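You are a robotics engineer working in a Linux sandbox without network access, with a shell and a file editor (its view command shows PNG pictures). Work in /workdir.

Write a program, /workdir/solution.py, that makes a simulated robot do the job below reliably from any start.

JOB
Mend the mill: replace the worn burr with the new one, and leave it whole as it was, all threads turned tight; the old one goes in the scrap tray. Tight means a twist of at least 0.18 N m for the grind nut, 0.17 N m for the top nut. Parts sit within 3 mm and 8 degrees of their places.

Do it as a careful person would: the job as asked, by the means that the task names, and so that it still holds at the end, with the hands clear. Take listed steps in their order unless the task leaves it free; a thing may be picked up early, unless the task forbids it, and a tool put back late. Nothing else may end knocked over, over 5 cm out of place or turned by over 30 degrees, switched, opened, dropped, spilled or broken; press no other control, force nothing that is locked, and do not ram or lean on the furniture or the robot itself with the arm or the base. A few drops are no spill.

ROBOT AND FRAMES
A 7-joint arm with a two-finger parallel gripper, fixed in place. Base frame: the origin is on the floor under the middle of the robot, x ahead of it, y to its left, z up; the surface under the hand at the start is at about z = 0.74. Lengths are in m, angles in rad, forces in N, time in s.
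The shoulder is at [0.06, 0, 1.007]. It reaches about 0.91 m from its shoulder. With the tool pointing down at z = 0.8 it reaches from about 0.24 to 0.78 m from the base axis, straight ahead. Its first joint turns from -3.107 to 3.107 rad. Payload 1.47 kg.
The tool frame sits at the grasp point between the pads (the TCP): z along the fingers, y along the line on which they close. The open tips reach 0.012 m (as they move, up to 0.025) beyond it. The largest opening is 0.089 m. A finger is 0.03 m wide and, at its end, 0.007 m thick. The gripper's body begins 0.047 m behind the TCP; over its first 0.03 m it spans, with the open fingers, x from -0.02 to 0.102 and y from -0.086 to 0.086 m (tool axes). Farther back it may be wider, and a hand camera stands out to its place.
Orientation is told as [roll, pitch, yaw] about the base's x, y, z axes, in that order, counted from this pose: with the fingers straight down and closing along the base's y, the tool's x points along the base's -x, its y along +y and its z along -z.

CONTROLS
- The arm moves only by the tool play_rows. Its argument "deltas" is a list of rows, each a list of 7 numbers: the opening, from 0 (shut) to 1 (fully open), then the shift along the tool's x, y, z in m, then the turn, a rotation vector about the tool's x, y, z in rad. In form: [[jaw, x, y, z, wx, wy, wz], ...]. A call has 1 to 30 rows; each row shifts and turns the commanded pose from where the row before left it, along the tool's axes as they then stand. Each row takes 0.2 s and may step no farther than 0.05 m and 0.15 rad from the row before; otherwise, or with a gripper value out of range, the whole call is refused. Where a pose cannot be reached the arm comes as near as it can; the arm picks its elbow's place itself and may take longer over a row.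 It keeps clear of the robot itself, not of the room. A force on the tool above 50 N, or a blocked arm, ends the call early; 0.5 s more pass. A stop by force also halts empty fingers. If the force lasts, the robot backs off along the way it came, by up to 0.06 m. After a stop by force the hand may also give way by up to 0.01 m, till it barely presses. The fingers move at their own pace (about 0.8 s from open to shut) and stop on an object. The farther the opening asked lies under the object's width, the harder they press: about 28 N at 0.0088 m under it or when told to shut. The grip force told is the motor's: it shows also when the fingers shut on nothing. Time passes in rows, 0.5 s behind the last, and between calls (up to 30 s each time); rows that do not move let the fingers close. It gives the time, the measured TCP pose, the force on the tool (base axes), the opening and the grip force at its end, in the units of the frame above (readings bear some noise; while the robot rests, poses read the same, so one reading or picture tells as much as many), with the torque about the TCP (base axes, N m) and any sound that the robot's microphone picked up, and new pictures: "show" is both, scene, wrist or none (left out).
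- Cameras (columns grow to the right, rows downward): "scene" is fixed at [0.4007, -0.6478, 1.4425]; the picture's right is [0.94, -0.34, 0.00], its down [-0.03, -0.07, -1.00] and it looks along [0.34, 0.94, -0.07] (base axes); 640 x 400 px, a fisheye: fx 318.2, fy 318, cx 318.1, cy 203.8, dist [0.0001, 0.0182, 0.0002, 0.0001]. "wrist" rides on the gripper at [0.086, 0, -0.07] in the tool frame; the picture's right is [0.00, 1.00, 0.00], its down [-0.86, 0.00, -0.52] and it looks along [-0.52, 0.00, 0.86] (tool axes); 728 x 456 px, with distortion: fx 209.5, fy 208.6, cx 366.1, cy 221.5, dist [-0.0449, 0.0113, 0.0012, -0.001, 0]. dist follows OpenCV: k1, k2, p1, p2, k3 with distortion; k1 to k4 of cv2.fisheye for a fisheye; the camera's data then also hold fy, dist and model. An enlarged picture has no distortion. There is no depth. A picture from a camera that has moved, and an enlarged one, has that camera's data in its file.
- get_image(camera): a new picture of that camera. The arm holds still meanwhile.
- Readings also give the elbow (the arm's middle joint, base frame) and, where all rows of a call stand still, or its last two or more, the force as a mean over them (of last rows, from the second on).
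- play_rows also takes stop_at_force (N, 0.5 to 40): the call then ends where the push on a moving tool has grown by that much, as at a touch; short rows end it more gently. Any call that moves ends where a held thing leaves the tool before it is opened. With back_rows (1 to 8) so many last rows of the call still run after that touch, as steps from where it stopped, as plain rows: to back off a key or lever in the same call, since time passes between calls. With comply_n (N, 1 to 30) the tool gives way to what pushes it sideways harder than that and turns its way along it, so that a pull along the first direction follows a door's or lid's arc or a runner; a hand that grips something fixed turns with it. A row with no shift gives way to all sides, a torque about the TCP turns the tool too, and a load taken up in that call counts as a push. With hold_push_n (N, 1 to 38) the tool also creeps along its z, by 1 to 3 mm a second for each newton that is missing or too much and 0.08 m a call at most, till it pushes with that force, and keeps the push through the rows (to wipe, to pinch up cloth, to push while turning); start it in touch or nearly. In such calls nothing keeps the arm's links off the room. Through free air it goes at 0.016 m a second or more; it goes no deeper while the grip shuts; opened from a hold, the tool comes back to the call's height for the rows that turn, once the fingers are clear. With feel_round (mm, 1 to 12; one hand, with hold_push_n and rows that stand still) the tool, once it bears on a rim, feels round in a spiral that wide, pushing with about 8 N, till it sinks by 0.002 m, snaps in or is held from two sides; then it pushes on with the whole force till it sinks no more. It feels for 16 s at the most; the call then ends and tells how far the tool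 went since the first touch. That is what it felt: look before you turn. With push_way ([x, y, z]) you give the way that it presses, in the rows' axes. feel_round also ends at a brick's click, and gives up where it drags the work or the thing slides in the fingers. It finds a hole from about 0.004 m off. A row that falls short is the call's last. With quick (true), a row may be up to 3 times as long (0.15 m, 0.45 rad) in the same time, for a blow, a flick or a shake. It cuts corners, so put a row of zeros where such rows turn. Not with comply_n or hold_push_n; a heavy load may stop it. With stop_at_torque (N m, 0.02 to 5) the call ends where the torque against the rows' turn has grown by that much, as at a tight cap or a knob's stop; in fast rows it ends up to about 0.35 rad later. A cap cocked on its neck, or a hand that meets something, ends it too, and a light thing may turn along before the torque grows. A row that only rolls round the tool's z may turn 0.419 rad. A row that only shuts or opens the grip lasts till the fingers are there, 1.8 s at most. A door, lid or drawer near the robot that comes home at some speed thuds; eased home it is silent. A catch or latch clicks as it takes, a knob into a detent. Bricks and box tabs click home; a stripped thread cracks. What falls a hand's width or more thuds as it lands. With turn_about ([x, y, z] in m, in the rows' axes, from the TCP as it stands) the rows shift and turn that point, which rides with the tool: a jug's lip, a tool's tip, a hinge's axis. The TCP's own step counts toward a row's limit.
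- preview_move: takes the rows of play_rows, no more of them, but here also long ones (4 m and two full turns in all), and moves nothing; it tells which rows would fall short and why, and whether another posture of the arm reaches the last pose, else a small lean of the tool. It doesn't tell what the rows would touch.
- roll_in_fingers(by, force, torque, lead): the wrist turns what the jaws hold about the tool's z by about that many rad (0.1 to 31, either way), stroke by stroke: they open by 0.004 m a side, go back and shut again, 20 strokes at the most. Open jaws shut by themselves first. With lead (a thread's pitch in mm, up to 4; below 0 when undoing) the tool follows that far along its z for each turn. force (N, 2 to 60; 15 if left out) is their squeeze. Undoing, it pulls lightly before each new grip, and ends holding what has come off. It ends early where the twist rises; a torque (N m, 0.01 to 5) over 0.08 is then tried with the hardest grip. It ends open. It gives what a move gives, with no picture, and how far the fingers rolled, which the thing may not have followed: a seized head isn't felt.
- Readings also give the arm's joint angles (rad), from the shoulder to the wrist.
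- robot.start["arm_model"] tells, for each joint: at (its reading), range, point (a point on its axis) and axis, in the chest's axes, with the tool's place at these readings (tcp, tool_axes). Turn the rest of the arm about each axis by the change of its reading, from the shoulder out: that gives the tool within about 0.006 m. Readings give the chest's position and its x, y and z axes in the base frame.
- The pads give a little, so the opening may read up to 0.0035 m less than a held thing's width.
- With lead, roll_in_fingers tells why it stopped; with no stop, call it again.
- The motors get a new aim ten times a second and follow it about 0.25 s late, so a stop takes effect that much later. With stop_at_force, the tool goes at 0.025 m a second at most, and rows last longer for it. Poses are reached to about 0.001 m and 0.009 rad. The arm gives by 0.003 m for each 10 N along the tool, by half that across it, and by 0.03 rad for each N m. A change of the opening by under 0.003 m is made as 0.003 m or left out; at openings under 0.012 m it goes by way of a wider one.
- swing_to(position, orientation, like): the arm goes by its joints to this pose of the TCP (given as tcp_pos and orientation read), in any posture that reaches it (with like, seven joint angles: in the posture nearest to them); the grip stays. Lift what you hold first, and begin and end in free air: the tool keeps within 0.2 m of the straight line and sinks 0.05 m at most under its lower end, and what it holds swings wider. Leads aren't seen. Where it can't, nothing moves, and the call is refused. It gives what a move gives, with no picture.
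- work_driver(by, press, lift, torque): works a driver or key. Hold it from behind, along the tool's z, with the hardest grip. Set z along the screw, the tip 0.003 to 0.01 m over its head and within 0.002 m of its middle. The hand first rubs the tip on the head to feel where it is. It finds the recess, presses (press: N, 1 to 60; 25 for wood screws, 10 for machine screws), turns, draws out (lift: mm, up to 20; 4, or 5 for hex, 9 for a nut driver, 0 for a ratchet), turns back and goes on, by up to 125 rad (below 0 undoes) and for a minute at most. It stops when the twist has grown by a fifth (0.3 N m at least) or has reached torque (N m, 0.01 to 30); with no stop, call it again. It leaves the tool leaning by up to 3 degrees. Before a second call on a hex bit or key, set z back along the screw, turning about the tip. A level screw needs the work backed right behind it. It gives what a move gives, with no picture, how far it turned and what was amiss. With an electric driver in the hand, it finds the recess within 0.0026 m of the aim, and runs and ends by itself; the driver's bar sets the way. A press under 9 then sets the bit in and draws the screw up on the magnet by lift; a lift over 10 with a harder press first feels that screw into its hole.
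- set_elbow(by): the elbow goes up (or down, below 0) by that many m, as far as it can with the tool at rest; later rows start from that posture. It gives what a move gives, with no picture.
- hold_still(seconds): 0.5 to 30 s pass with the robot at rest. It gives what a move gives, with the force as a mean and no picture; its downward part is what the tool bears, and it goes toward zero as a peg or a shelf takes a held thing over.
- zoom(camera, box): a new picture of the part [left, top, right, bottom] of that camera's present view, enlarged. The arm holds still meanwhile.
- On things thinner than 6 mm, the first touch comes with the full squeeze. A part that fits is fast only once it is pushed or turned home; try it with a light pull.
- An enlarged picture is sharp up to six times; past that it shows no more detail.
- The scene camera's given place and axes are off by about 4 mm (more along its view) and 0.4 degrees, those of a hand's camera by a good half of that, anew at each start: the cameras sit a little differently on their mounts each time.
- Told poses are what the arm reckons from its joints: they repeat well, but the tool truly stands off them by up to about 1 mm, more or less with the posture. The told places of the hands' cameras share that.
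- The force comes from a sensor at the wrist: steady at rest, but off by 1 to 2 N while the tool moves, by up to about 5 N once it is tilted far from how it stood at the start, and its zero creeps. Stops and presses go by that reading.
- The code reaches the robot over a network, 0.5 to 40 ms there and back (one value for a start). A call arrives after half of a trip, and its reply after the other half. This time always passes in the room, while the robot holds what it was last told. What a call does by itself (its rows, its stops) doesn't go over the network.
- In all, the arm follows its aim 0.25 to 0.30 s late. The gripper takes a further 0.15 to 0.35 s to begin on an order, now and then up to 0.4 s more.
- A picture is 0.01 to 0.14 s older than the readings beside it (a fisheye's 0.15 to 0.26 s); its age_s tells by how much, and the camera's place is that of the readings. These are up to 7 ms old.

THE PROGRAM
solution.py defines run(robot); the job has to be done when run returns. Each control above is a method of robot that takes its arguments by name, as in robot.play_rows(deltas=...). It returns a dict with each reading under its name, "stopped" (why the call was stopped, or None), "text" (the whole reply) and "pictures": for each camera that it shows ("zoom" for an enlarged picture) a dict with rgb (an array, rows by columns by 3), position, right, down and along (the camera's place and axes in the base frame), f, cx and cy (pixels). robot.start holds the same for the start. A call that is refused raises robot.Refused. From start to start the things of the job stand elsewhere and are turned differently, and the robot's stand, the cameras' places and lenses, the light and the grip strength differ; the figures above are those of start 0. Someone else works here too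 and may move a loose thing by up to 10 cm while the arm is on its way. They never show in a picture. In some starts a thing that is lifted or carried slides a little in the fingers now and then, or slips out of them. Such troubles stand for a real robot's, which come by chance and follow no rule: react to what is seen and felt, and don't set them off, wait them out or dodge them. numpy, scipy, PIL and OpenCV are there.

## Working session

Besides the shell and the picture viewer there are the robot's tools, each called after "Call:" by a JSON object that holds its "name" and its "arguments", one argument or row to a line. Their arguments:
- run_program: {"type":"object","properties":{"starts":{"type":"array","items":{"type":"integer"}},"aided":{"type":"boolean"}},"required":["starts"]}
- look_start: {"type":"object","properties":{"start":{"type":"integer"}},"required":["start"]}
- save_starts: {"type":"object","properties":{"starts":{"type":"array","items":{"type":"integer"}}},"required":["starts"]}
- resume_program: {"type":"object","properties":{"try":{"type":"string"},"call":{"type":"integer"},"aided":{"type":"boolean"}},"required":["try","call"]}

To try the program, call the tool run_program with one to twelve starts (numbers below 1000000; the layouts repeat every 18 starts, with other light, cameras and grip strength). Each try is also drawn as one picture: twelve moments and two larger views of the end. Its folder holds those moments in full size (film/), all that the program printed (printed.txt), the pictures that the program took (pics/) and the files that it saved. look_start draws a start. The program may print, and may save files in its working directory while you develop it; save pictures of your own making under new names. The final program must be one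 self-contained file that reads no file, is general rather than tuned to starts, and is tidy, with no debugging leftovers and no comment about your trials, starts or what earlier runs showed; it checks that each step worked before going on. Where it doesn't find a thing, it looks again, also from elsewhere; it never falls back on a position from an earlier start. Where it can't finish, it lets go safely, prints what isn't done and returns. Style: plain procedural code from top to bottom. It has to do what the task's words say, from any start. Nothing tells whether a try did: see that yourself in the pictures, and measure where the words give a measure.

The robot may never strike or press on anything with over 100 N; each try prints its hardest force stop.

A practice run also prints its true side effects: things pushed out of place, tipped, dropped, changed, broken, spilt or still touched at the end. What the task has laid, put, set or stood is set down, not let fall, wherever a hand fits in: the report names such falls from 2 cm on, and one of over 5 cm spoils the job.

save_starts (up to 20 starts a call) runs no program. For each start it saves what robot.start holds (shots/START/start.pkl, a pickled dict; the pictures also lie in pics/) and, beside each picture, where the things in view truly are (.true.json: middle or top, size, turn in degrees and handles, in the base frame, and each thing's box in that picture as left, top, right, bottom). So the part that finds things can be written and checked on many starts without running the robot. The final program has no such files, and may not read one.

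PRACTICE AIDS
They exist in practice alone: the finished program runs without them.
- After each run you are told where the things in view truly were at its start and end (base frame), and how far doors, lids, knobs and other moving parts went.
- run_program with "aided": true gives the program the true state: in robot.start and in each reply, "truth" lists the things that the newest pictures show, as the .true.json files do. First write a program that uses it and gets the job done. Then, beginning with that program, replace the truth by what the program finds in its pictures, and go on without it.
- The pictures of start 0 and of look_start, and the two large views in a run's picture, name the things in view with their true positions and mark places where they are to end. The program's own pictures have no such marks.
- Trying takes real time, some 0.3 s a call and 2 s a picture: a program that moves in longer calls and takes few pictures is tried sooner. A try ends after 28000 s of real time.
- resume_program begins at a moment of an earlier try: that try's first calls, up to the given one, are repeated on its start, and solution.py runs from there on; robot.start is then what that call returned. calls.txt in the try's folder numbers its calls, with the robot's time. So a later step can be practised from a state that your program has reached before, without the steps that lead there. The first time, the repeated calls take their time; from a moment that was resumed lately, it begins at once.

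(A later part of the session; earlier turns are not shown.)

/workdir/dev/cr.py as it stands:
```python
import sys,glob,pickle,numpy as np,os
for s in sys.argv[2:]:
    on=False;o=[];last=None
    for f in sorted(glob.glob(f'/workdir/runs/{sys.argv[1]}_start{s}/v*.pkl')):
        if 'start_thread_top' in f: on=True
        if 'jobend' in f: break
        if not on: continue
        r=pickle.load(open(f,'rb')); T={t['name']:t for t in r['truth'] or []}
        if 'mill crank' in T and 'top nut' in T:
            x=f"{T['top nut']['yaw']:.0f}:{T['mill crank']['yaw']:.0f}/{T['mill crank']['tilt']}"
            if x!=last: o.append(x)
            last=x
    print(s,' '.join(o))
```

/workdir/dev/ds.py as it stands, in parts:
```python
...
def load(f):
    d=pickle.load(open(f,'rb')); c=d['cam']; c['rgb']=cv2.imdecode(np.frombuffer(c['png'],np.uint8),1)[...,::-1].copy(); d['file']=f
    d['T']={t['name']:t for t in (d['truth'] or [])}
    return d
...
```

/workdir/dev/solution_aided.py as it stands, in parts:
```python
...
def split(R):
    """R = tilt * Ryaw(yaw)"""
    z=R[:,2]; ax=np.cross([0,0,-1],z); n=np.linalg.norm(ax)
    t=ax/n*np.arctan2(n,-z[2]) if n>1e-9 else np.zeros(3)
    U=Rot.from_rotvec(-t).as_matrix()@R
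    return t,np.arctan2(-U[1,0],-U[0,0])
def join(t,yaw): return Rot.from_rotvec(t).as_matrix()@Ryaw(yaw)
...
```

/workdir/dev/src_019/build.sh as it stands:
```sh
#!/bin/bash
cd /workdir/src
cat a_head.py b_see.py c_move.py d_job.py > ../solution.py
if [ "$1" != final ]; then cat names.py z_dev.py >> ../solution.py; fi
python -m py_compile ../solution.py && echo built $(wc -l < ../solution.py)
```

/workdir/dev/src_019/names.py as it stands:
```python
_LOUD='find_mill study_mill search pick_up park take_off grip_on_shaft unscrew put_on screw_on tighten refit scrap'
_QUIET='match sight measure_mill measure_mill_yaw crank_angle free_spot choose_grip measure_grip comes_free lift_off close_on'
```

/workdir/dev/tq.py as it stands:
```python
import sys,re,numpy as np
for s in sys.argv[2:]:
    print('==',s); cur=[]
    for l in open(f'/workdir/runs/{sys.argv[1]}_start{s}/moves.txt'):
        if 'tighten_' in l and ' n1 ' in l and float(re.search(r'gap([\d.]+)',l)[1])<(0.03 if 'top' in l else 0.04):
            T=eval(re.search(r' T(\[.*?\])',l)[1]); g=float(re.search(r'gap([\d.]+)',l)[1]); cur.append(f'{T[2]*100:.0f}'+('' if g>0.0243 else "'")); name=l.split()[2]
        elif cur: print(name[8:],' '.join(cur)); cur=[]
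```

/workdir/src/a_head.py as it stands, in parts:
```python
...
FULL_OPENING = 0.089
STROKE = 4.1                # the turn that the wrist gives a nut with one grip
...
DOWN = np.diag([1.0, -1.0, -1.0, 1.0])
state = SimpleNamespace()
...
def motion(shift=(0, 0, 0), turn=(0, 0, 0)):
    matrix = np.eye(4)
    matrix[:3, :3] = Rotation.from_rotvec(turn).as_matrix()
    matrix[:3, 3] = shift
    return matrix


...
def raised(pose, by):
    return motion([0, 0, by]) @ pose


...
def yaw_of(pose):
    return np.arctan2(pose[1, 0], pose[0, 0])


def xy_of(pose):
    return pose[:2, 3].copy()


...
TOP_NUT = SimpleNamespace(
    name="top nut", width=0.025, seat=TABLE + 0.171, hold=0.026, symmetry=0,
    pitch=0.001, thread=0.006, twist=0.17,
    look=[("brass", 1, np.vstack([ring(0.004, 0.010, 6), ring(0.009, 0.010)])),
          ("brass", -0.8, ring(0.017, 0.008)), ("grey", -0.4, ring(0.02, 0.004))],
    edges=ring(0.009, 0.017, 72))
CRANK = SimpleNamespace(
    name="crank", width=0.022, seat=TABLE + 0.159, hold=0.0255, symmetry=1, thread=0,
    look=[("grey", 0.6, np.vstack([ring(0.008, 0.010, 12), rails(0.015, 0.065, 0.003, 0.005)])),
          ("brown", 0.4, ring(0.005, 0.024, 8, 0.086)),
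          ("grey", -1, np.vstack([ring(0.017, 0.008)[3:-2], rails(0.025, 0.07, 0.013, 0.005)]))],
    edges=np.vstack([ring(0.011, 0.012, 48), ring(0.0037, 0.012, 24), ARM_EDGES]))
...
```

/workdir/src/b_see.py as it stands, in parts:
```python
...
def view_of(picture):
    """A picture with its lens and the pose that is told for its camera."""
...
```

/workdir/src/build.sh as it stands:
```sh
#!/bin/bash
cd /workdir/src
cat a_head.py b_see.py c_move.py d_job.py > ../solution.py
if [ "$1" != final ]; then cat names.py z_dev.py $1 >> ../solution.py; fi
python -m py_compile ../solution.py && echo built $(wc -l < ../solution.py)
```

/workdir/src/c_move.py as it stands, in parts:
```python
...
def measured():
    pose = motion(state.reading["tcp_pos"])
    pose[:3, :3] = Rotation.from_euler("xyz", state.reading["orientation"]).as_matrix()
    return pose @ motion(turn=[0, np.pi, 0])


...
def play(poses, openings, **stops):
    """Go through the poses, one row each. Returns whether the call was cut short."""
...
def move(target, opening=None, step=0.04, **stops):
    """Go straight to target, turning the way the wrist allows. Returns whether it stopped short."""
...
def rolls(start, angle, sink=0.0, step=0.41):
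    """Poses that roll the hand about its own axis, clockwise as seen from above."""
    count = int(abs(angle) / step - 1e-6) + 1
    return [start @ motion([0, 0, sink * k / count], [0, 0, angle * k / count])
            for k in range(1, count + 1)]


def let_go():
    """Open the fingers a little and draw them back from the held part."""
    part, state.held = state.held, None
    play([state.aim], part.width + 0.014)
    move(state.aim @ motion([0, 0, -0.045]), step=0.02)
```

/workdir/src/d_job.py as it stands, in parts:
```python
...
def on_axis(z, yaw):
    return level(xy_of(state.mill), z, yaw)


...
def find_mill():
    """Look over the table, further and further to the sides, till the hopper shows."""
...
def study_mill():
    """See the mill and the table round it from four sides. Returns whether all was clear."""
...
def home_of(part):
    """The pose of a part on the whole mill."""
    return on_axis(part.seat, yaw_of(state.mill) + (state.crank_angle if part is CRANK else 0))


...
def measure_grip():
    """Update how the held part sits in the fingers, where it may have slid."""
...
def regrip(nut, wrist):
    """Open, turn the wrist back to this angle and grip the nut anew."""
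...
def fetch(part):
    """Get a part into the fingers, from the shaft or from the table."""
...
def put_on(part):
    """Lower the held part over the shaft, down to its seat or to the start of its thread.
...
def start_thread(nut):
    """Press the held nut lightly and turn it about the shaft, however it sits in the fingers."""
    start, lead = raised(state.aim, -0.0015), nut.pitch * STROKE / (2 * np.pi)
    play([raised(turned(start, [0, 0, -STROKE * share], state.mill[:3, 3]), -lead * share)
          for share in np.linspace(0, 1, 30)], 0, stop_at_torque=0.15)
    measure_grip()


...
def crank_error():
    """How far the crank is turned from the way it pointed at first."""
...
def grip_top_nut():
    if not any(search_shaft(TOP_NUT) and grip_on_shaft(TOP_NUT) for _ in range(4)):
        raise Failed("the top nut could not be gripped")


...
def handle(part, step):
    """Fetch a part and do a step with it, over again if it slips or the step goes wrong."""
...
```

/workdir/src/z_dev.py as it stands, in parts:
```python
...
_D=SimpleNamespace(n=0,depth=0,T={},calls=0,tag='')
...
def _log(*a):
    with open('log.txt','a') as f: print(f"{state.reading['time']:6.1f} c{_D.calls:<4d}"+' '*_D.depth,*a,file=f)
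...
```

```bash
cd /workdir; python dev/cr.py 020 1 4 5 6 7 8 9 10 11 12 15 16 | sed 's#/[0-9.]*##g' | cut -c1-420; python dev/tq.py 020 4 5 6 7 | cut -c1-200
```

```text
1 -83:-46 41:-46 167:-46 -68:-46 57:-46 -178:-46 -54:-47 72:-49 -163:-51 145:-53 76:-60 -48:-59 -48:-52 140:-55 75:-61 -49:-60 -49:-46 153:-49 72:-62 -75:-60 -74:-40 -74:-40 153:-41 73:-59 -75:-59 -74:-36 146:-38
4 -91:-47 33:-47 159:-47 -77:-47 49:-47 174:-47 -61:-49 64:-50 -172:-52 135:-54 65:-61 -71:-60 -71:-53 -71:-54 114:-58 64:-64 -72:-62 -72:-44 158:-46 65:-61 -71:-60 -71:-39 149:-40 69:-58
5 -85:-47 41:-47 168:-47 -67:-47 57:-47 -179:-48 -54:-49 73:-50 -161:-52 130:-55 75:-61 -50:-60 -50:-53 120:-58 80:-62 -46:-57 -46:-48 149:-50 76:-60 -48:-59 -48:-42 -49:-43 162:-45 73:-59
6 -84:-46 43:-46 168:-46 -67:-46 58:-46 -177:-46 -51:-47 74:-49 -162:-50 145:-53 81:-60 -49:-60 -49:-53 122:-57 70:-62 -54:-58 -54:-45 158:-48 72:-59
7 -89:-47 36:-47 161:-47 -73:-47 52:-47 177:-47 -58:-48 67:-50 -168:-51 142:-54 64:-64 -77:-62 -77:-53 125:-56 64:-63 -75:-61 -75:-45 155:-47 65:-62 -75:-60 -75:-38 145:-40 96:-47 -45:-45 -45:-46 -45:-45 157:-48
8 -84:-47 41:-47 167:-47 -68:-47 56:-47 -179:-47 -53:-49 72:-50 -162:-52 127:-55 67:-64 -75:-62 -75:-53 115:-57 75:-62 -50:-60 -50:-46 151:-49 81:-59
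9 -85:-47 40:-47 166:-47 -70:-47 55:-47 179:-47 -56:-48 69:-49 -166:-51 147:-53 72:-62 72:-61 -76:-60 -76:-52 137:-55 75:-61 -49:-58 -49:-47 162:-49 71:-60 -75:-59 -75:-42 158:-44 71:-60 -75:-59 -75:-38 150:-39
10 -137:-92 -12:-92 114:-91 -121:-92 3:-92 128:-92 -108:-93 18:-95 144:-97 83:-99 22:-105 -129:-104 -129:-98 79:-101 23:-106 -101:-103 -101:-92 102:-94 19:-105 -129:-104 -129:-87 98:-89 17:-105 -128:-104 -128:-81 87:-83
11 -118:-47 7:-47 133:-47 -103:-47 22:-47 147:-47 -89:-49 37:-50 164:-52 94:-55 37:-64 -110:-62 -110:-54 87:-58 41:-62 -84:-60 -84:-46 122:-49 35:-63 -110:-61 -110:-39 123:-40 40:-58
12 -70:-48 54:-48 179:-48 -56:-48 69:-48 -165:-48 -40:-49 85:-51 -150:-53 145:-56 88:-62 -45:-60 -45:-53 134:-57 92:-61 -45:-59 -45:-48 166:-50 83:-64 83:-63 -46:-61 -46:-39 165:-41 88:-58
15 -83:-47 41:-47 165:-47 -70:-47 54:-47 180:-48 -53:-49 72:-50 -164:-52 133:-55 74:-61 -56:-60 -56:-54 113:-59 74:-62 -55:-60 -55:-47 149:-50 64:-63 -87:-61 -87:-39 148:-40 104:-45 -26:-44 -26:-46 161:-48
16 -87:-46 39:-46 163:-46 -72:-46 52:-46 177:-46 -59:-47 68:-49 -167:-50 135:-53 64:-64 -85:-62 -85:-53 123:-57 76:-61 -54:-58 -54:-47 153:-50 67:-59 -57:-59 -57:-43 148:-45 65:-59 -85:-59 -85:-39 152:-41
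== 4
grindnut 26 46
topnut 7 8 12 8 8 7 18 12' 14' 21' 18' 25 29 29 34
topnut 9' 15' 16' 17' 21' 23 29 26 21 23 19 15 3 24 26 24 21 13 16 31
topnut 8 9 8 16 11 13 12 2 8 7 15' 15' 16 15 18 18 20 24 27 23 18 14 11 24 27 23 18 13 6 23
topnut 11 11 12 14 17 24 19 21 17 17 10 7 21 7 26 16 15 11 3 20 23 24 18 16 17 6 4' 24 27 27
== 5
grindnut 14 24 27 49
topnut 7 3 7 8 9 18' 15' 17' 15 20 22 38
topnut 13 13 17 15 21 16 2 12 22' 27 30
topnut 14 12 9 8 10 9 11 15 17 19 19 16 15 3 19' 26 32
topnut 6 5 11 14 11' 12' 13' 14' 16' 16 21 19 19 21 21 22 27 20 14 11 3 21 31
== 6
grindnut 34
topnut 10 8 10 10 13 10 9 16 15 28 15 13 6 22' 32
topnut 8 7 13 10 6 19' 18' 20' 22 29 25 33
topnut 6 8 10 16 10 13' 18' 17' 13' 22' 14' 14' 14' 20' 26 26 32
== 7
grindnut 27 23 10 32
topnut 11 9 8 12 15 11 11 15 21 21 26 29 25 27 18 15 9 27 30 24 16 16 10 25 26 21 18 11 23' 33
topnut 12 8 10 11 17 16 11 18' 20' 23' 31 28 29 29 26 23 16 12 36
topnut 9 10 10 15 13 12 12 9 13' 4' 16' 10' 14' 14 22 22 24 27 28 23 17 14 16' 30 25 19 14 7 12 30
topnut 14 20 18 20 23 31 24 29 22 9 14 7 26 36
topnut 11 18 13 15 15 13 6 3' 14' 14' 13' 13' 16' 18' 20' 22 23 28 30 25 20 15 9 27 29 20 16 11 11' 39
```

```bash
cd /workdir; ls runs/021_start4 | grep -v '^v'; python - <<'E'
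import glob,pickle
last=None
for f in sorted(glob.glob('/workdir/runs/021_start4/v*.pkl')):
    r=pickle.load(open(f,'rb')); T={t['name']:t for t in r['truth'] or []}
    x=' | '.join(f"{n[:6]} {T[n]['yaw']} t{T[n].get('tilt')} z{T[n].get('foot_top_z')}" for n in ('top nut','mill crank','grind nut','bearing bridge','worn burr') if n in T)
    if x!=last: print(f[-30:],x)
    last=x
print(T)
E
```

```text
calls.txt
film
film.png
log.txt
moves.txt
pics
printed.txt
solution.py
021_start4/v001_find_mill_.pkl top nu -90.0 t0 z[0.911, 0.93] | mill c -55.0 t0 z[0.899, 0.935] | grind  -90.0 t0 z[0.883, 0.895] | bearin -90.0 t0 z[0.865, 0.883] | worn b -90.0 t0 z[0.831, 0.865]
/v015_grip_on_shaft_topnut.pkl top nu 141.0 t0 z[0.911, 0.93] | mill c -55.0 t2 z[0.895, 0.935] | grind  -90.0 t0 z[0.883, 0.895] | bearin -90.0 t0 z[0.865, 0.883] | worn b -90.0 t0 z[0.831, 0.865]
/v020_grip_on_shaft_topnut.pkl top nu 142.0 t0 z[0.911, 0.93] | mill c -55.0 t2 z[0.895, 0.935] | grind  -90.0 t0 z[0.883, 0.895] | bearin -90.0 t0 z[0.865, 0.883] | worn b -90.0 t0 z[0.831, 0.865]
/v022_grip_on_shaft_topnut.pkl top nu -91.0 t0 z[0.911, 0.93] | mill c -59.0 t0 z[0.898, 0.935] | grind  -90.0 t0 z[0.883, 0.895] | bearin -90.0 t0 z[0.865, 0.883] | worn b -90.0 t0 z[0.831, 0.865]
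4/v025_search_shaft_topnut.pkl top nu -91.0 t0 z[0.911, 0.93] | mill c -54.0 t0 z[0.899, 0.935] | grind  -90.0 t0 z[0.883, 0.895] | bearin -90.0 t0 z[0.865, 0.883] | worn b -90.0 t0 z[0.831, 0.865]
/v035_grip_on_shaft_topnut.pkl top nu 137.0 t0 z[0.911, 0.93] | mill c -54.0 t2 z[0.896, 0.935] | grind  -90.0 t0 z[0.883, 0.895] | bearin -90.0 t0 z[0.865, 0.883] | worn b -90.0 t0 z[0.831, 0.865]
4/v037_search_shaft_topnut.pkl top nu 137.0 t0 z[0.911, 0.93] | mill c -47.0 t2 z[0.895, 0.935] | grind  -90.0 t0 z[0.883, 0.895] | bearin -90.0 t0 z[0.865, 0.883] | worn b -90.0 t0 z[0.831, 0.865]
/v042_grip_on_shaft_topnut.pkl top nu -143.0 t0 z[0.91, 0.929] | mill c -59.0 t0 z[0.898, 0.934] | grind  -90.0 t0 z[0.883, 0.895] | bearin -90.0 t0 z[0.865, 0.883] | worn b -90.0 t0 z[0.831, 0.865]
4/v045_search_shaft_topnut.pkl top nu -138.0 t0 z[0.91, 0.929] | mill c -54.0 t0 z[0.898, 0.934] | grind  -90.0 t0 z[0.883, 0.895] | bearin -90.0 t0 z[0.865, 0.883] | worn b -90.0 t0 z[0.831, 0.865]
/v050_grip_on_shaft_topnut.pkl top nu -140.0 t0 z[0.91, 0.929] | mill c -56.0 t0 z[0.898, 0.934] | grind  -90.0 t0 z[0.883, 0.895] | bearin -90.0 t0 z[0.865, 0.883] | worn b -90.0 t0 z[0.831, 0.865]
/v055_grip_on_shaft_topnut.pkl top nu 79.0 t0 z[0.911, 0.93] | mill c -55.0 t2 z[0.896, 0.935] | grind  -90.0 t0 z[0.883, 0.895] | bearin -90.0 t0 z[0.865, 0.883] | worn b -90.0 t0 z[0.831, 0.865]
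4/v057_search_shaft_topnut.pkl top nu 79.0 t0 z[0.911, 0.93] | mill c -51.0 t2 z[0.896, 0.935] | grind  -90.0 t0 z[0.883, 0.895] | bearin -90.0 t0 z[0.865, 0.883] | worn b -90.0 t0 z[0.831, 0.865]
/v062_grip_on_shaft_topnut.pkl top nu -129.0 t0 z[0.91, 0.929] | mill c -53.0 t0 z[0.898, 0.935] | grind  -90.0 t0 z[0.883, 0.895] | bearin -90.0 t0 z[0.865, 0.883] | worn b -90.0 t0 z[0.831, 0.865]
4/v065_search_shaft_topnut.pkl top nu -129.0 t0 z[0.91, 0.929] | mill c -54.0 t0 z[0.898, 0.935] | grind  -90.0 t0 z[0.883, 0.895] | bearin -90.0 t0 z[0.865, 0.883] | worn b -90.0 t0 z[0.831, 0.865]
/v070_grip_on_shaft_topnut.pkl top nu -146.0 t0 z[0.91, 0.929] | mill c -57.0 t0 z[0.898, 0.934] | grind  -90.0 t0 z[0.883, 0.895] | bearin -90.0 t0 z[0.865, 0.883] | worn b -90.0 t0 z[0.831, 0.865]
/v075_grip_on_shaft_topnut.pkl top nu 79.0 t0 z[0.911, 0.93] | mill c -57.0 t2 z[0.895, 0.935] | grind  -90.0 t0 z[0.883, 0.895] | bearin -90.0 t0 z[0.865, 0.883] | worn b -90.0 t0 z[0.831, 0.865]
/v082_grip_on_shaft_topnut.pkl top nu -84.0 t0 z[0.911, 0.93] | mill c -61.0 t0 z[0.898, 0.935] | grind  -90.0 t0 z[0.883, 0.895] | bearin -90.0 t0 z[0.865, 0.883] | worn b -90.0 t0 z[0.831, 0.865]
4/v085_search_shaft_topnut.pkl top nu -84.0 t0 z[0.911, 0.93] | mill c -54.0 t0 z[0.898, 0.935] | grind  -90.0 t0 z[0.883, 0.895] | bearin -90.0 t0 z[0.865, 0.883] | worn b -90.0 t0 z[0.831, 0.865]
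/v088_grip_on_shaft_topnut.pkl top nu -84.0 t0 z[0.911, 0.93] | mill c -54.0 t0 z[0.899, 0.935] | grind  -90.0 t0 z[0.883, 0.895] | bearin -90.0 t0 z[0.865, 0.883] | worn b -90.0 t0 z[0.831, 0.865]
{'new burr': {'name': 'new burr', 'centre': [0.507, 0.195, 0.757], 'size': [0.034, 0.034, 0.034], 'yaw': -100.0, 'tilt': 0, 'foot_top_z': [0.74, 0.774]}, 'bearing bridge': {'name': 'bearing bridge', 'centre': [0.685, 0.08, 0.874], 'size': [0.15, 0.022, 0.018], 'yaw': -90.0, 'tilt': 0, 'foot_top_z': [0.865, 0.883]}, 'mill crank': {'name': 'mill crank', 'centre': [0.711, 0.044, 0.917], 'size': [0.11, 0.026, 0.036], 'yaw': -54.0, 'tilt': 0, 'foot_top_z': [0.899, 0.935]}, 'grind nut': {'name': 'grind nut', 'centre': [0.685, 0.08, 0.889], 'size': [0.036, 0.036, 0.012], 'yaw': -90.0, 'tilt': 0, 'foot_top_z': [0.883, 0.895]}, 'top nut': {'name': 'top nut', 'centre': [0.685, 0.08, 0.92], 'size': [0.025, 0.025, 0.019], 'yaw': -84.0, 'tilt': 0, 'foot_top_z': [0.911, 0.93]}, 'worn burr': {'name': 'worn burr', 'centre': [0.685, 0.08, 0.848], 'size': [0.034, 0.034, 0.034], 'yaw': -90.0, 'tilt': 0, 'foot_top_z': [0.831, 0.865]}, 'mill scrap': {'name': 'mill scrap', 'top': [0.715, -0.18, 0.744], 'size': [0.104, 0.084], 'yaw': -90.0}, 'hand coffee mill': {'name': 'hand coffee mill', 'centre': [0.685, 0.08, 0.831], 'size': [0.156, 0.156, 0.182], 'yaw': -90.0, 'tilt': 0, 'foot_top_z': [0.74, 0.922]}, 'coffee mill drawer': {'name': 'coffee mill drawer', 'centre': [0.674, 0.08, 0.77], 'handles': [[0.612, 0.08, 0.776]], 'moves': 'slides', 'axis': [-1.0, 0.0, 0.0], 'now': 0.0, 'shut_open': [0.0, 0.06]}, 'scrap tray': {'name': 'scrap tray', 'centre': [0.715, -0.18, 0.752], 'size': [0.11, 0.09, 0.024], 'yaw': -90.0, 'tilt': 0, 'foot_top_z': [0.74, 0.764]}, 'leaflet': {'name': 'leaflet', 'centre': [0.933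, 0.42, 0.873], 'size': [0.42, 0.193, 0.265], 'yaw': -94.0, 'tilt': 0, 'foot_top_z': [0.74, 1.005]}}
```

```bash
cd /workdir; grep -h cwd runs/021_start*/log.txt; cat src/names.py; cat runs/021_start4/calls.txt | head -5; cat runs/021_start4/printed.txt; python - <<'E'
import pickle,glob
for s in range(18):
    try:
        r=pickle.load(open(f'/workdir/shots/{s}/start.pkl','rb')); print(s,r['tcp_pos'],r['joint angles'][:2])
    except Exception as e: print(s,e)
E
```

```text
  25.2 c24   cwd /workdir/runs/021_start0 0
  25.1 c24   cwd /workdir/runs/021_start2 2
  25.4 c24   cwd /workdir/runs/021_start3 3
  25.8 c24   cwd /workdir/runs/021_start4 4
  27.1 c24   cwd /workdir/runs/021_start5 5
  25.1 c24   cwd /workdir/runs/021_start6 6
_LOUD='find_mill study_mill search_table search_shaft pick_up park take_off grip_on_shaft unscrew put_on run_down start_thread tighten refit scrap point_crank handle withdraw'
_QUIET='match sight mill_in_place calibrate crank_angle crank_error free_spot choose_grip comes_free lift_off close_on seated'
1 3.5 s swing_to
2 3.5 s get_image
3 4.7 s hold_still
4 4.7 s zoom
5 8.5 s play_rows
0 [0.445, -0.129, 1.1874] [-2.046, -0.71]
1 [0.3231, -0.2238, 1.1404] [-0.607, -0.415]
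2 [0.3381, 0.3384, 1.1758] [0.874, -0.072]
3 [0.3909, 0.0262, 1.1642] [1.196, -0.658]
4 [0.3846, 0.0737, 1.1537] [1.381, -0.693]
5 [0.2654, -0.2675, 1.1497] [-0.894, -0.429]
6 [0.3643, 0.1034, 1.1558] [1.281, -0.639]
7 [0.3584, -0.291, 1.128] [-0.286, -0.208]
8 [0.4516, 0.2528, 1.1939] [0.559, 0.061]
9 [0.3007, 0.1114, 1.1904] [1.072, -0.67]
10 [0.3868, -0.0611, 1.1222] [-1.438, -0.801]
11 [0.2911, 0.2327, 1.2108] [0.773, -0.382]
12 [0.3888, 0.3289, 1.1676] [0.759, 0.017]
13 [0.3908, 0.2477, 1.2051] [0.625, -0.113]
14 [0.3754, 0.1115, 1.1147] [1.19, -0.604]
15 [0.3911, 0.0054, 1.1342] [-1.356, -0.867]
16 [0.2991, 0.1156, 1.2042] [1.087, -0.646]
17 [0.3754, -0.1567, 1.1163] [-0.63, -0.414]
```

```bash
cd /workdir/src; cat > x_seat.py <<'E'

import os
def _row(poses,opening,**k):
    # one call with a wrist picture, so that the truth is fresh
    real=state.robot.play_rows
    class R:
        def __getattr__(s,n): return (lambda **kk: real(show='wrist',**kk)) if n=='play_rows' else getattr(rob,n)
    rob=state.robot; state.robot=R()
    try: return play(poses,opening,**k)
    finally: state.robot=rob
def _tr(n='top nut'):
    T=_D.T; return f"{T[n]['yaw']:.0f}:{T['mill crank']['yaw']:.0f}"
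def _steps(tag,n,step,name='top nut'):
    o=[]
    for _ in range(n):
        _row(rolls(state.aim,step),0); o.append(f"{_tr(name)}={100*(state.reading['torque'][2]-state.idle['torque'][2]):.0f}")
    _log('STEPS',tag,' '.join(o),_D.T[name]['foot_top_z'])
def _nudge(tag,targets):
    e=crank_error(); o=[_tr()]
    pose=lambda a: on_axis(CRANK.seat+0.022,yaw_of(home_of(CRANK))+a)@motion([0.047,0,0])@DOWN
    move(raised(pose(e),0.05),0.035); move(pose(e),step=0.005,stop_at_force=5)
    r0=state.reading; play([pose(e)],0)
    for t in targets:
        t=np.radians(t)
        for a in np.linspace(e,t,int(abs(t-e)/0.035)+2)[1:]:
            p=pose(a); _row([p],0); F=np.array(state.reading['force'])-r0['force']; r=p[:2,3]-xy_of(state.mill)
            o.append(f"{_tr()}={100*(state.reading['torque'][2]-r0['torque'][2]+r[0]*F[1]-r[1]*F[0]):.0f}")
        e=t
    _log('NUDGE',tag,' '.join(o)); play([state.aim],0.035)
def _experiment(robot):
    k=int(os.getcwd().split('start')[-1].split('/')[0])
    state.robot, state.reading = robot, robot.start
    state.aim, state.opening, state.held = measured(), FULL_OPENING, None
    state.mount, state.surveys = np.eye(4), []
    state.lens = view_of(robot.start["pictures"]["wrist"])
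    state.lens.camera = inv(measured()) @ state.lens.camera
    find_mill(); study_mill()
    if k in (0,2):
        handle(TOP_NUT,park); handle(CRANK,park); fetch(TOP_NUT); put_on(TOP_NUT); start_thread(TOP_NUT)
        for _ in range(22):
            regrip(TOP_NUT,-STROKE/2)
            st=_row(rolls(state.aim,STROKE,0.00065),0,stop_at_torque=0.15); _log('STROKE',st,_tr(),_D.T['top nut']['foot_top_z'],state.reading['torque'])
            measure_grip()
            if st: break
        regrip(TOP_NUT,-1.6); _steps('tight',14,0.05); regrip(TOP_NUT,0); _steps('loose',12,-0.05); let_go(); return
    c0={3:None,4:-5,5:10,6:5,7:None,8:7}[k]
    if c0 is not None: _nudge('pre',[c0])
    grip_top_nut(); regrip(TOP_NUT,-1.6); _steps('tight',28,0.1); let_go()
    _nudge('post',[3,-3,1])
    grip_top_nut(); regrip(TOP_NUT,-1.6); _steps('again',14,0.1); let_go()
    grip_top_nut(); regrip(TOP_NUT,1.6); _steps('loose',20,-0.1); let_go()
E
./build.sh x_seat.py
```

```text
built 1224
```

Call:
{"name": "run_program", "arguments": {
  "starts": [0,2,3,4,5,6,7,8],
  "aided": true
}}

```text
start 0: the program ran to its end; ended at 355 s after 274 calls; force stops 0; side effects: none; picture: runs/022_start0/film.png
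truly, at the start (base frame, m): new burr middle [0.682, -0.027, 0.757], turned -99.0 degrees; bearing bridge middle [0.635, -0.17, 0.874], turned -90.0 degrees; mill crank middle [0.66, -0.206, 0.917], turned -55.0 degrees; grind nut middle [0.635, -0.17, 0.889], turned -90.0 degrees; top nut middle [0.635, -0.17, 0.92], turned -90.0 degrees; worn burr middle [0.635, -0.17, 0.848], turned -90.0 degrees; mill scrap top [0.665, -0.43, 0.744], turned -90.0 degrees; hand coffee mill middle [0.635, -0.17, 0.831], turned -90.0 degrees
truly, at the end (base frame, m): new burr middle [0.682, -0.027, 0.757], turned -99.0 degrees; bearing bridge middle [0.635, -0.17, 0.874], turned -90.0 degrees; mill crank middle [0.487, -0.38, 0.758], turned -61.0 degrees; grind nut middle [0.635, -0.17, 0.889], turned -90.0 degrees; top nut middle [0.635, -0.17, 0.92], turned 119.0 degrees; worn burr middle [0.635, -0.17, 0.848], turned -90.0 degrees; mill scrap top [0.665, -0.43, 0.744], turned -90.0 degrees; hand coffee mill middle [0.635, -0.17, 0.831], turned -90.0 degrees; coffee mill drawer middle [0.624, -0.17, 0.77], slid to 0.0 (shut 0.0, open 0.06); scrap tray middle [0.665, -0.43, 0.752], turned -90.0 degrees; leaflet middle [0.895, 0.12, 0.873], turned -85.0 degrees
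truly, parts that move: coffee mill drawer slides from 0 (shut) to 60 (open) mm: 0 at the start, 0 to 0 on the way, 0 at the end

start 2: the program ran to its end; ended at 345 s after 262 calls; force stops 0; side effects: none; picture: runs/022_start2/film.png
truly, at the start (base frame, m): new burr middle [0.613, 0.283, 0.757], turned 37.0 degrees; bearing bridge middle [0.635, 0.08, 0.874], turned -90.0 degrees; mill crank middle [0.66, 0.044, 0.917], turned -55.0 degrees; grind nut middle [0.635, 0.08, 0.889], turned -90.0 degrees; top nut middle [0.635, 0.08, 0.92], turned -90.0 degrees; worn burr middle [0.635, 0.08, 0.848], turned -90.0 degrees; mill scrap top [0.665, -0.18, 0.744], turned -90.0 degrees
truly, at the end (base frame, m): new burr middle [0.613, 0.283, 0.757], turned 37.0 degrees; bearing bridge middle [0.635, 0.08, 0.874], turned -90.0 degrees; mill crank middle [0.485, -0.13, 0.758], turned -62.0 degrees; grind nut middle [0.635, 0.08, 0.889], turned -90.0 degrees; top nut middle [0.635, 0.08, 0.92], turned 117.0 degrees; worn burr middle [0.635, 0.08, 0.848], turned -90.0 degrees; mill scrap top [0.665, -0.18, 0.744], turned -90.0 degrees; hand coffee mill middle [0.635, 0.08, 0.831], turned -90.0 degrees; coffee mill drawer middle [0.624, 0.08, 0.77], slid to 0.0 (shut 0.0, open 0.06); leaflet middle [0.848, 0.308, 0.873], turned -91.0 degrees; scrap tray middle [0.665, -0.18, 0.752], turned -90.0 degrees
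truly, parts that move: coffee mill drawer slides from 0 (shut) to 60 (open) mm: 0 at the start, 0 to 0 on the way, 0 at the end

start 3: the program ran to its end; ended at 161 s after 169 calls; force stops 0; side effects: none; picture: runs/022_start3/film.png
truly, at the start (base frame, m): new burr middle [0.587, 0.193, 0.757], turned -77.0 degrees; bearing bridge middle [0.635, 0.03, 0.874], turned -90.0 degrees; mill crank middle [0.66, -0.006, 0.917], turned -55.0 degrees; grind nut middle [0.635, 0.03, 0.889], turned -90.0 degrees; top nut middle [0.635, 0.03, 0.92], turned -90.0 degrees; worn burr middle [0.635, 0.03, 0.848], turned -90.0 degrees; mill scrap top [0.665, -0.23, 0.744], turned -90.0 degrees; hand coffee mill middle [0.635, 0.03, 0.831], turned -90.0 degrees
truly, at the end (base frame, m): new burr middle [0.587, 0.193, 0.757], turned -77.0 degrees; bearing bridge middle [0.635, 0.03, 0.874], turned -90.0 degrees; mill crank middle [0.66, -0.006, 0.916], turned -55.0 degrees; grind nut middle [0.635, 0.03, 0.889], turned -90.0 degrees; top nut middle [0.635, 0.03, 0.92], turned -52.0 degrees; worn burr middle [0.635, 0.03, 0.848], turned -90.0 degrees; mill scrap top [0.665, -0.23, 0.744], turned -90.0 degrees; hand coffee mill middle [0.635, 0.03, 0.831], turned -90.0 degrees; coffee mill drawer middle [0.624, 0.03, 0.77], slid to 0.0 (shut 0.0, open 0.06); scrap tray middle [0.665, -0.23, 0.752], turned -90.0 degrees; leaflet middle [0.81, 0.353, 0.873], turned -105.0 degrees
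truly, parts that move: coffee mill drawer slides from 0 (shut) to 60 (open) mm: 0 at the start, 0 to 0 on the way, 0 at the end

start 4: the program ran to its end; ended at 181 s after 183 calls; force stops 0; side effects: none; picture: runs/022_start4/film.png
truly, at the start (base frame, m): new burr middle [0.507, 0.195, 0.757], turned -100.0 degrees; bearing bridge middle [0.685, 0.08, 0.874], turned -90.0 degrees; mill crank middle [0.71, 0.044, 0.917], turned -55.0 degrees; grind nut middle [0.685, 0.08, 0.889], turned -90.0 degrees; top nut middle [0.685, 0.08, 0.92], turned -90.0 degrees; worn burr middle [0.685, 0.08, 0.848], turned -90.0 degrees; mill scrap top [0.715, -0.18, 0.744], turned -90.0 degrees
truly, at the end (base frame, m): new burr middle [0.507, 0.195, 0.757], turned -100.0 degrees; bearing bridge middle [0.685, 0.08, 0.874], turned -90.0 degrees; mill crank middle [0.71, 0.043, 0.916], turned -56.0 degrees; grind nut middle [0.685, 0.08, 0.889], turned -90.0 degrees; top nut middle [0.685, 0.08, 0.92], turned -47.0 degrees; worn burr middle [0.685, 0.08, 0.848], turned -90.0 degrees; mill scrap top [0.715, -0.18, 0.744], turned -90.0 degrees; hand coffee mill middle [0.685, 0.08, 0.831], turned -90.0 degrees; coffee mill drawer middle [0.674, 0.08, 0.77], slid to 0.0 (shut 0.0, open 0.06); scrap tray middle [0.715, -0.18, 0.752], turned -90.0 degrees; leaflet middle [0.933, 0.42, 0.873], turned -94.0 degrees
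truly, parts that move: coffee mill drawer slides from 0 (shut) to 60 (open) mm: 0 at the start, 0 to 0 on the way, 0 at the end

start 5: the program ran to its end; ended at 177 s after 183 calls; force stops 0; side effects: none; picture: runs/022_start5/film.png
truly, at the start (base frame, m): new burr middle [0.57, 0.162, 0.757], turned 35.0 degrees; bearing bridge middle [0.635, 0.03, 0.874], turned -90.0 degrees; mill crank middle [0.66, -0.006, 0.917], turned -55.0 degrees; grind nut middle [0.635, 0.03, 0.889], turned -90.0 degrees; top nut middle [0.635, 0.03, 0.92], turned -90.0 degrees; worn burr middle [0.635, 0.03, 0.848], turned -90.0 degrees; mill scrap top [0.665, -0.23, 0.744], turned -90.0 degrees
truly, at the end (base frame, m): new burr middle [0.57, 0.162, 0.757], turned 35.0 degrees; bearing bridge middle [0.635, 0.03, 0.874], turned -90.0 degrees; mill crank middle [0.66, -0.006, 0.916], turned -55.0 degrees; grind nut middle [0.635, 0.03, 0.889], turned -90.0 degrees; top nut middle [0.635, 0.03, 0.92], turned -52.0 degrees; worn burr middle [0.635, 0.03, 0.848], turned -90.0 degrees; mill scrap top [0.665, -0.23, 0.744], turned -90.0 degrees; hand coffee mill middle [0.635, 0.03, 0.831], turned -90.0 degrees; coffee mill drawer middle [0.624, 0.03, 0.77], slid to 0.0 (shut 0.0, open 0.06); scrap tray middle [0.665, -0.23, 0.752], turned -90.0 degrees; leaflet middle [0.889, 0.336, 0.873], turned -83.0 degrees
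truly, parts that move: coffee mill drawer slides from 0 (shut) to 60 (open) mm: 0 at the start, 0 to 0 on the way, 0 at the end

start 6: the program ran to its end; ended at 178 s after 182 calls; force stops 0; side effects: none; picture: runs/022_start6/film.png
truly, at the start (base frame, m): new burr middle [0.404, 0.027, 0.757], turned -36.0 degrees; bearing bridge middle [0.635, -0.02, 0.874], turned -90.0 degrees; mill crank middle [0.66, -0.056, 0.917], turned -55.0 degrees; grind nut middle [0.635, -0.02, 0.889], turned -90.0 degrees; top nut middle [0.635, -0.02, 0.92], turned -90.0 degrees; worn burr middle [0.635, -0.02, 0.848], turned -90.0 degrees; mill scrap top [0.665, -0.28, 0.744], turned -90.0 degrees
truly, at the end (base frame, m): new burr middle [0.404, 0.027, 0.757], turned -36.0 degrees; bearing bridge middle [0.635, -0.02, 0.874], turned -90.0 degrees; mill crank middle [0.66, -0.056, 0.917], turned -55.0 degrees; grind nut middle [0.635, -0.02, 0.889], turned -90.0 degrees; top nut middle [0.635, -0.02, 0.92], turned -56.0 degrees; worn burr middle [0.635, -0.02, 0.848], turned -90.0 degrees; mill scrap top [0.665, -0.28, 0.744], turned -90.0 degrees; hand coffee mill middle [0.635, -0.02, 0.831], turned -90.0 degrees; coffee mill drawer middle [0.624, -0.02, 0.77], slid to 0.0 (shut 0.0, open 0.06); scrap tray middle [0.665, -0.28, 0.752], turned -90.0 degrees
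truly, parts that move: coffee mill drawer slides from 0 (shut) to 60 (open) mm: 0 at the start, 0 to 0 on the way, 0 at the end

start 7: the program ran to its end; ended at 163 s after 169 calls; force stops 0; side effects: none; picture: runs/022_start7/film.png
truly, at the start (base frame, m): new burr middle [0.783, 0.003, 0.757], turned 65.0 degrees; bearing bridge middle [0.635, 0.03, 0.874], turned -90.0 degrees; mill crank middle [0.66, -0.006, 0.917], turned -55.0 degrees; grind nut middle [0.635, 0.03, 0.889], turned -90.0 degrees; top nut middle [0.635, 0.03, 0.92], turned -90.0 degrees; worn burr middle [0.635, 0.03, 0.848], turned -90.0 degrees; mill scrap top [0.665, -0.23, 0.744], turned -90.0 degrees
truly, at the end (base frame, m): new burr middle [0.783, 0.003, 0.757], turned 65.0 degrees; bearing bridge middle [0.635, 0.03, 0.874], turned -90.0 degrees; mill crank middle [0.66, -0.006, 0.916], turned -55.0 degrees; grind nut middle [0.635, 0.03, 0.889], turned -90.0 degrees; top nut middle [0.635, 0.03, 0.92], turned -51.0 degrees; worn burr middle [0.635, 0.03, 0.848], turned -90.0 degrees; mill scrap top [0.665, -0.23, 0.744], turned -90.0 degrees; hand coffee mill middle [0.635, 0.03, 0.831], turned -90.0 degrees; coffee mill drawer middle [0.624, 0.03, 0.77], slid to 0.0 (shut 0.0, open 0.06); scrap tray middle [0.665, -0.23, 0.752], turned -90.0 degrees; leaflet middle [0.801, 0.376, 0.873], turned -91.0 degrees
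truly, parts that move: coffee mill drawer slides from 0 (shut) to 60 (open) mm: 0 at the start, 0 to 0 on the way, 0 at the end

start 8: the program ran to its end; ended at 181 s after 183 calls; force stops 0; side effects: none; picture: runs/022_start8/film.png
truly, at the start (base frame, m): new burr middle [0.65, 0.171, 0.757], turned 149.0 degrees; bearing bridge middle [0.635, 0.03, 0.874], turned -90.0 degrees; mill crank middle [0.66, -0.006, 0.917], turned -55.0 degrees; grind nut middle [0.635, 0.03, 0.889], turned -90.0 degrees; top nut middle [0.635, 0.03, 0.92], turned -90.0 degrees; worn burr middle [0.635, 0.03, 0.848], turned -90.0 degrees; mill scrap top [0.665, -0.23, 0.744], turned -90.0 degrees
truly, at the end (base frame, m): new burr middle [0.65, 0.171, 0.757], turned 149.0 degrees; bearing bridge middle [0.635, 0.03, 0.874], turned -90.0 degrees; mill crank middle [0.66, -0.006, 0.916], turned -55.0 degrees; grind nut middle [0.635, 0.03, 0.889], turned -90.0 degrees; top nut middle [0.635, 0.03, 0.92], turned -52.0 degrees; worn burr middle [0.635, 0.03, 0.848], turned -90.0 degrees; mill scrap top [0.665, -0.23, 0.744], turned -90.0 degrees; hand coffee mill middle [0.635, 0.03, 0.831], turned -90.0 degrees; coffee mill drawer middle [0.624, 0.03, 0.77], slid to 0.0 (shut 0.0, open 0.06); scrap tray middle [0.665, -0.23, 0.752], turned -90.0 degrees
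truly, parts that move: coffee mill drawer slides from 0 (shut) to 60 (open) mm: 0 at the start, 0 to 0 on the way, 0 at the end
```

```bash
cd /workdir; for s in 0 2 3 4 5 6 7 8; do echo "== $s"; grep -h "STEPS\|NUDGE\|STROKE" runs/022_start$s/log.txt | cut -c13-; done
```

```text
== 0
 STROKE False -24:-61 [0.915, 0.934] [0.01, 0.03, 0.01]
 STROKE False 100:-61 [0.915, 0.934] [-0.04, 0.01, 0.03]
 STROKE False -135:-61 [0.914, 0.933] [0.0, 0.0, -0.02]
 STROKE False -10:-61 [0.913, 0.932] [-0.01, -0.13, 0.03]
 STROKE False 116:-61 [0.913, 0.932] [0.03, -0.02, -0.02]
 STROKE False -118:-61 [0.912, 0.931] [0.13, -0.04, 0.01]
 STROKE False 7:-61 [0.911, 0.93] [0.03, -0.04, 0.0]
 STROKE False 132:-61 [0.911, 0.93] [-0.07, -0.12, 0.0]
 STROKE True 105:-61 [0.911, 0.93] [-0.07, 0.01, -0.06]
 STEPS tight 102:-61=11 99:-61=15 97:-61=18 94:-61=20 92:-61=19 92:-61=18 92:-61=14 92:-61=10 92:-61=10 92:-61=21 89:-61=23 87:-61=22 84:-61=28 84:-61=38 [0.911, 0.93]
 STEPS loose 87:-61=-25 90:-61=-25 93:-61=-22 96:-61=-20 99:-61=-17 101:-61=-14 104:-61=-9 107:-61=-8 110:-61=-4 113:-61=-3 116:-61=-2 119:-61=-2 [0.911, 0.93]
== 2
 STROKE False -14:-62 [0.915, 0.934] [0.0, 0.03, 0.02]
 STROKE False 113:-62 [0.915, 0.934] [-0.01, -0.02, -0.02]
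 STROKE False -122:-62 [0.914, 0.933] [0.11, 0.03, 0.02]
 STROKE False 2:-62 [0.913, 0.932] [0.02, -0.02, 0.03]
 STROKE False 127:-62 [0.913, 0.932] [0.12, 0.03, 0.01]
 STROKE False -108:-62 [0.912, 0.931] [0.0, -0.01, 0.01]
 STROKE False 18:-62 [0.911, 0.93] [0.03, 0.01, 0.03]
 STROKE False 144:-62 [0.911, 0.93] [0.02, -0.01, 0.01]
 STROKE True 94:-62 [0.911, 0.93] [-0.02, -0.04, -0.1]
 STEPS tight 93:-62=28 93:-62=25 93:-62=22 93:-62=19 93:-62=14 93:-62=7 93:-62=16 93:-62=28 93:-62=35 93:-62=33 93:-62=31 93:-62=23 93:-62=21 93:-62=20 [0.911, 0.93]
 STEPS loose 93:-62=-13 93:-62=-7 93:-62=-19 94:-62=-24 97:-62=-23 99:-62=-25 103:-62=-22 105:-62=-20 108:-62=-16 111:-62=-14 114:-62=-10 117:-62=-8 [0.911, 0.93]
== 3
 STEPS tight -96:-56=7 -101:-57=8 -107:-58=6 -113:-58=8 -119:-59=11 -124:-60=17 -130:-60=23 -131:-60=15 -131:-61=11 -131:-61=5 -133:-61=18 -137:-61=21 -142:-62=22 -147:-62=26 -152:-63=31 -153:-63=25 -153:-63=18 -153:-63=13 -153:-63=4 -153:-64=21 -154:-64=26 -154:-64=21 -155:-64=20 -155:-64=12 -155:-64=17 -155:-65=35 -156:-65=29 -156:-65=22 [0.91, 0.929]
 NUDGE post -156:-65 -154:-64=-9 -153:-62=-10 -151:-60=-10 -149:-58=-15 -147:-56=-16 -146:-55=-18 -144:-53=-14 -145:-54=4 -147:-56=8 -149:-58=12 -148:-57=-15 -146:-55=-16
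 STEPS again -146:-55=14 -146:-56=4 -147:-56=18 -148:-56=24 -149:-57=21 -149:-57=21 -150:-58=13 -150:-58=4 -150:-58=20 -153:-59=28 -153:-59=19 -154:-59=16 -154:-60=12 -154:-60=4 [0.91, 0.929]
 STEPS loose -154:-59=-4 -153:-59=-19 -150:-59=-22 -144:-58=-21 -139:-58=-19 -133:-57=-21 -127:-57=-17 -121:-57=-14 -116:-57=-12 -110:-56=-12 -104:-56=-10 -98:-56=-7 -92:-56=-7 -87:-55=-6 -81:-55=-4 -75:-55=-5 -69:-55=-4 -63:-55=-3 -58:-55=-2 -52:-55=-2 [0.911, 0.93]
== 4
 NUDGE pre -90:-55 -92:-57=3 -93:-59=2 -93:-60=5
 STEPS tight -98:-61=4 -104:-61=7 -110:-61=10 -116:-61=12 -121:-61=11 -127:-61=18 -132:-62=18 -138:-62=29 -144:-62=28 -150:-63=27 -152:-63=24 -153:-64=21 -153:-64=18 -153:-64=11 -153:-64=19 -154:-64=38 -154:-65=27 -154:-65=19 -154:-65=17 -155:-65=4 -155:-65=27 -155:-65=25 -155:-65=25 -156:-66=20 -156:-66=13 -156:-65=22 -156:-66=30 -156:-66=26 [0.91, 0.929]
 NUDGE post -156:-66 -155:-65=-4 -153:-63=-10 -151:-61=-12 -149:-59=-10 -147:-57=-14 -146:-55=-13 -144:-53=-13 -145:-54=6 -147:-56=9 -149:-58=13 -147:-57=-13 -145:-55=-13
 STEPS again -146:-55=16 -146:-56=7 -146:-56=3 -147:-56=28 -149:-57=22 -150:-58=18 -150:-58=13 -151:-58=13 -151:-58=3 -151:-59=25 -154:-59=28 -155:-60=21 -155:-60=21 -155:-60=13 [0.91, 0.929]
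 STEPS loose -155:-60=-21 -151:-59=-22 -145:-59=-20 -140:-58=-21 -134:-58=-18 -128:-58=-16 -122:-57=-12 -117:-57=-12 -111:-57=-10 -105:-57=-11 -99:-57=-10 -93:-57=-8 -88:-56=-7 -82:-56=-6 -76:-56=0 -70:-56=-3 -65:-56=-3 -59:-56=-3 -53:-56=-3 -47:-56=-2 [0.911, 0.93]
== 5
 NUDGE pre -90:-55 -89:-54=-6 -87:-52=-5 -85:-50=-5 -83:-48=-4 -81:-46=-3
 STEPS tight -81:-46=8 -83:-46=14 -88:-47=10 -93:-48=13 -99:-48=16 -104:-49=13 -109:-50=16 -115:-51=14 -120:-52=22 -125:-53=15 -131:-54=19 -136:-55=23 -141:-55=25 -147:-56=25 -148:-57=22 -149:-57=18 -149:-58=13 -150:-58=6 -150:-58=13 -151:-59=36 -153:-59=8 -154:-60=20 -154:-60=16 -154:-60=10 -154:-60=14 -155:-60=27 -155:-61=23 -156:-61=20 [0.91, 0.929]
 NUDGE post -156:-61 -155:-60=-9 -153:-59=-17 -152:-57=-26 -150:-55=-15 -148:-53=-16 -149:-54=8 -151:-56=9 -153:-58=10 -151:-57=-20 -150:-55=-14
 STEPS again -150:-56=17 -150:-56=11 -151:-56=10 -151:-57=32 -152:-57=27 -152:-58=21 -153:-58=16 -153:-58=10 -153:-58=15 -154:-59=32 -154:-59=24 -155:-59=20 -155:-60=12 -155:-60=6 [0.91, 0.929]
 STEPS loose -155:-59=-5 -154:-59=-22 -150:-58=-27 -144:-58=-21 -138:-58=-19 -133:-57=-20 -127:-57=-16 -121:-57=-13 -115:-56=-14 -110:-56=-12 -104:-56=-9 -98:-56=-9 -92:-56=-7 -87:-56=-7 -81:-55=-6 -75:-55=-5 -69:-55=-4 -63:-55=-2 -58:-55=-3 -52:-55=-3 [0.911, 0.93]
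== 6
 NUDGE pre -90:-55 -89:-54=-7 -87:-52=-9 -86:-50=-9
 STEPS tight -86:-51=8 -88:-51=15 -93:-52=16 -99:-53=16 -104:-53=13 -110:-54=10 -115:-55=12 -121:-56=11 -126:-57=10 -132:-57=14 -137:-58=18 -142:-58=22 -146:-59=30 -151:-59=32 -152:-60=25 -152:-60=16 -153:-60=14 -153:-61=4 -153:-61=22 -154:-61=27 -154:-62=23 -155:-62=18 -155:-62=13 -155:-62=10 -155:-63=27 -156:-63=23 -156:-63=19 -156:-63=16 [0.91, 0.929]
 NUDGE post -156:-63 -155:-62=-12 -153:-60=-10 -151:-58=-14 -150:-56=-17 -148:-54=-17 -146:-52=-14 -147:-54=6 -149:-56=6 -151:-57=8 -150:-57=-15 -148:-54=-14
 STEPS again -148:-55=10 -148:-55=13 -149:-56=27 -150:-56=22 -150:-57=18 -151:-57=6 -151:-58=11 -151:-58=16 -152:-58=33 -153:-59=21 -153:-59=18 -154:-59=15 -154:-59=5 -154:-60=24 [0.91, 0.929]
 STEPS loose -154:-59=-10 -154:-59=-4 -153:-59=-19 -149:-58=-23 -143:-58=-24 -137:-57=-21 -131:-57=-14 -125:-57=-14 -119:-57=-11 -114:-56=-17 -108:-56=-12 -103:-56=-11 -97:-56=-10 -91:-56=-11 -85:-55=-8 -79:-55=-6 -74:-55=-8 -68:-55=-6 -62:-55=-4 -56:-55=-4 [0.911, 0.93]
== 7
 STEPS tight -96:-56=6 -101:-57=6 -107:-58=7 -113:-58=8 -119:-59=10 -124:-59=13 -130:-60=22 -135:-60=28 -135:-61=17 -135:-61=16 -136:-61=10 -137:-61=23 -142:-62=26 -147:-62=27 -151:-63=29 -152:-63=24 -152:-63=21 -153:-63=14 -153:-63=5 -153:-64=24 -153:-64=27 -154:-64=22 -154:-64=17 -154:-64=10 -154:-64=18 -155:-65=29 -155:-65=30 -155:-65=22 [0.91, 0.929]
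 NUDGE post -155:-65 -154:-64=-8 -152:-62=-6 -150:-60=-13 -148:-58=-21 -146:-56=-15 -144:-54=-14 -143:-52=-14 -144:-54=1 -146:-56=2 -148:-58=8 -146:-56=-15 -144:-54=-14
 STEPS again -145:-55=10 -145:-55=4 -145:-55=20 -147:-56=7 -147:-57=18 -148:-57=20 -148:-58=13 -148:-58=8 -149:-58=24 -152:-59=23 -152:-59=20 -153:-59=17 -153:-59=13 -153:-60=7 [0.91, 0.929]
 STEPS loose -153:-59=-9 -152:-59=-19 -149:-58=-22 -143:-58=-20 -138:-58=-20 -132:-57=-15 -126:-57=-15 -120:-57=-18 -115:-56=-12 -109:-56=-8 -103:-56=-9 -97:-56=-10 -92:-56=-8 -86:-56=-6 -80:-55=-5 -74:-55=-8 -68:-55=-5 -63:-55=-4 -57:-55=-3 -51:-55=-2 [0.911, 0.93]
== 8
 NUDGE pre -90:-55 -89:-54=-8 -87:-52=-9 -86:-51=-6 -84:-49=-6
 STEPS tight -90:-49=10 -93:-50=9 -94:-50=6 -94:-51=11 -100:-52=12 -105:-52=13 -110:-53=11 -116:-54=11 -121:-55=13 -127:-56=14 -133:-57=19 -138:-57=20 -143:-58=21 -147:-58=26 -152:-59=34 -154:-59=24 -155:-60=23 -155:-60=19 -155:-60=9 -155:-60=17 -156:-61=27 -156:-61=22 -157:-62=20 -157:-62=13 -157:-62=5 -158:-62=25 -158:-63=26 -159:-63=21 [0.91, 0.929]
 NUDGE post -159:-63 -158:-62=-9 -156:-60=-12 -154:-58=-13 -153:-57=-17 -151:-55=-18 -149:-53=-14 -150:-54=6 -152:-56=7 -154:-58=9 -153:-57=-15 -151:-55=-16
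 STEPS again -151:-55=13 -151:-56=11 -152:-56=5 -152:-56=18 -153:-57=23 -153:-57=23 -154:-58=14 -154:-58=9 -154:-58=10 -155:-59=24 -156:-59=26 -156:-59=22 -156:-60=15 -157:-60=9 [0.91, 0.929]
 STEPS loose -156:-60=-8 -155:-59=-20 -150:-59=-25 -144:-58=-25 -138:-58=-19 -133:-57=-19 -127:-57=-14 -121:-57=-16 -115:-56=-10 -109:-56=-11 -104:-56=-9 -98:-56=-8 -92:-56=-7 -87:-56=-6 -81:-55=-8 -75:-55=-4 -69:-55=-4 -63:-55=-3 -57:-55=-4 -52:-55=0 [0.911, 0.93]
```

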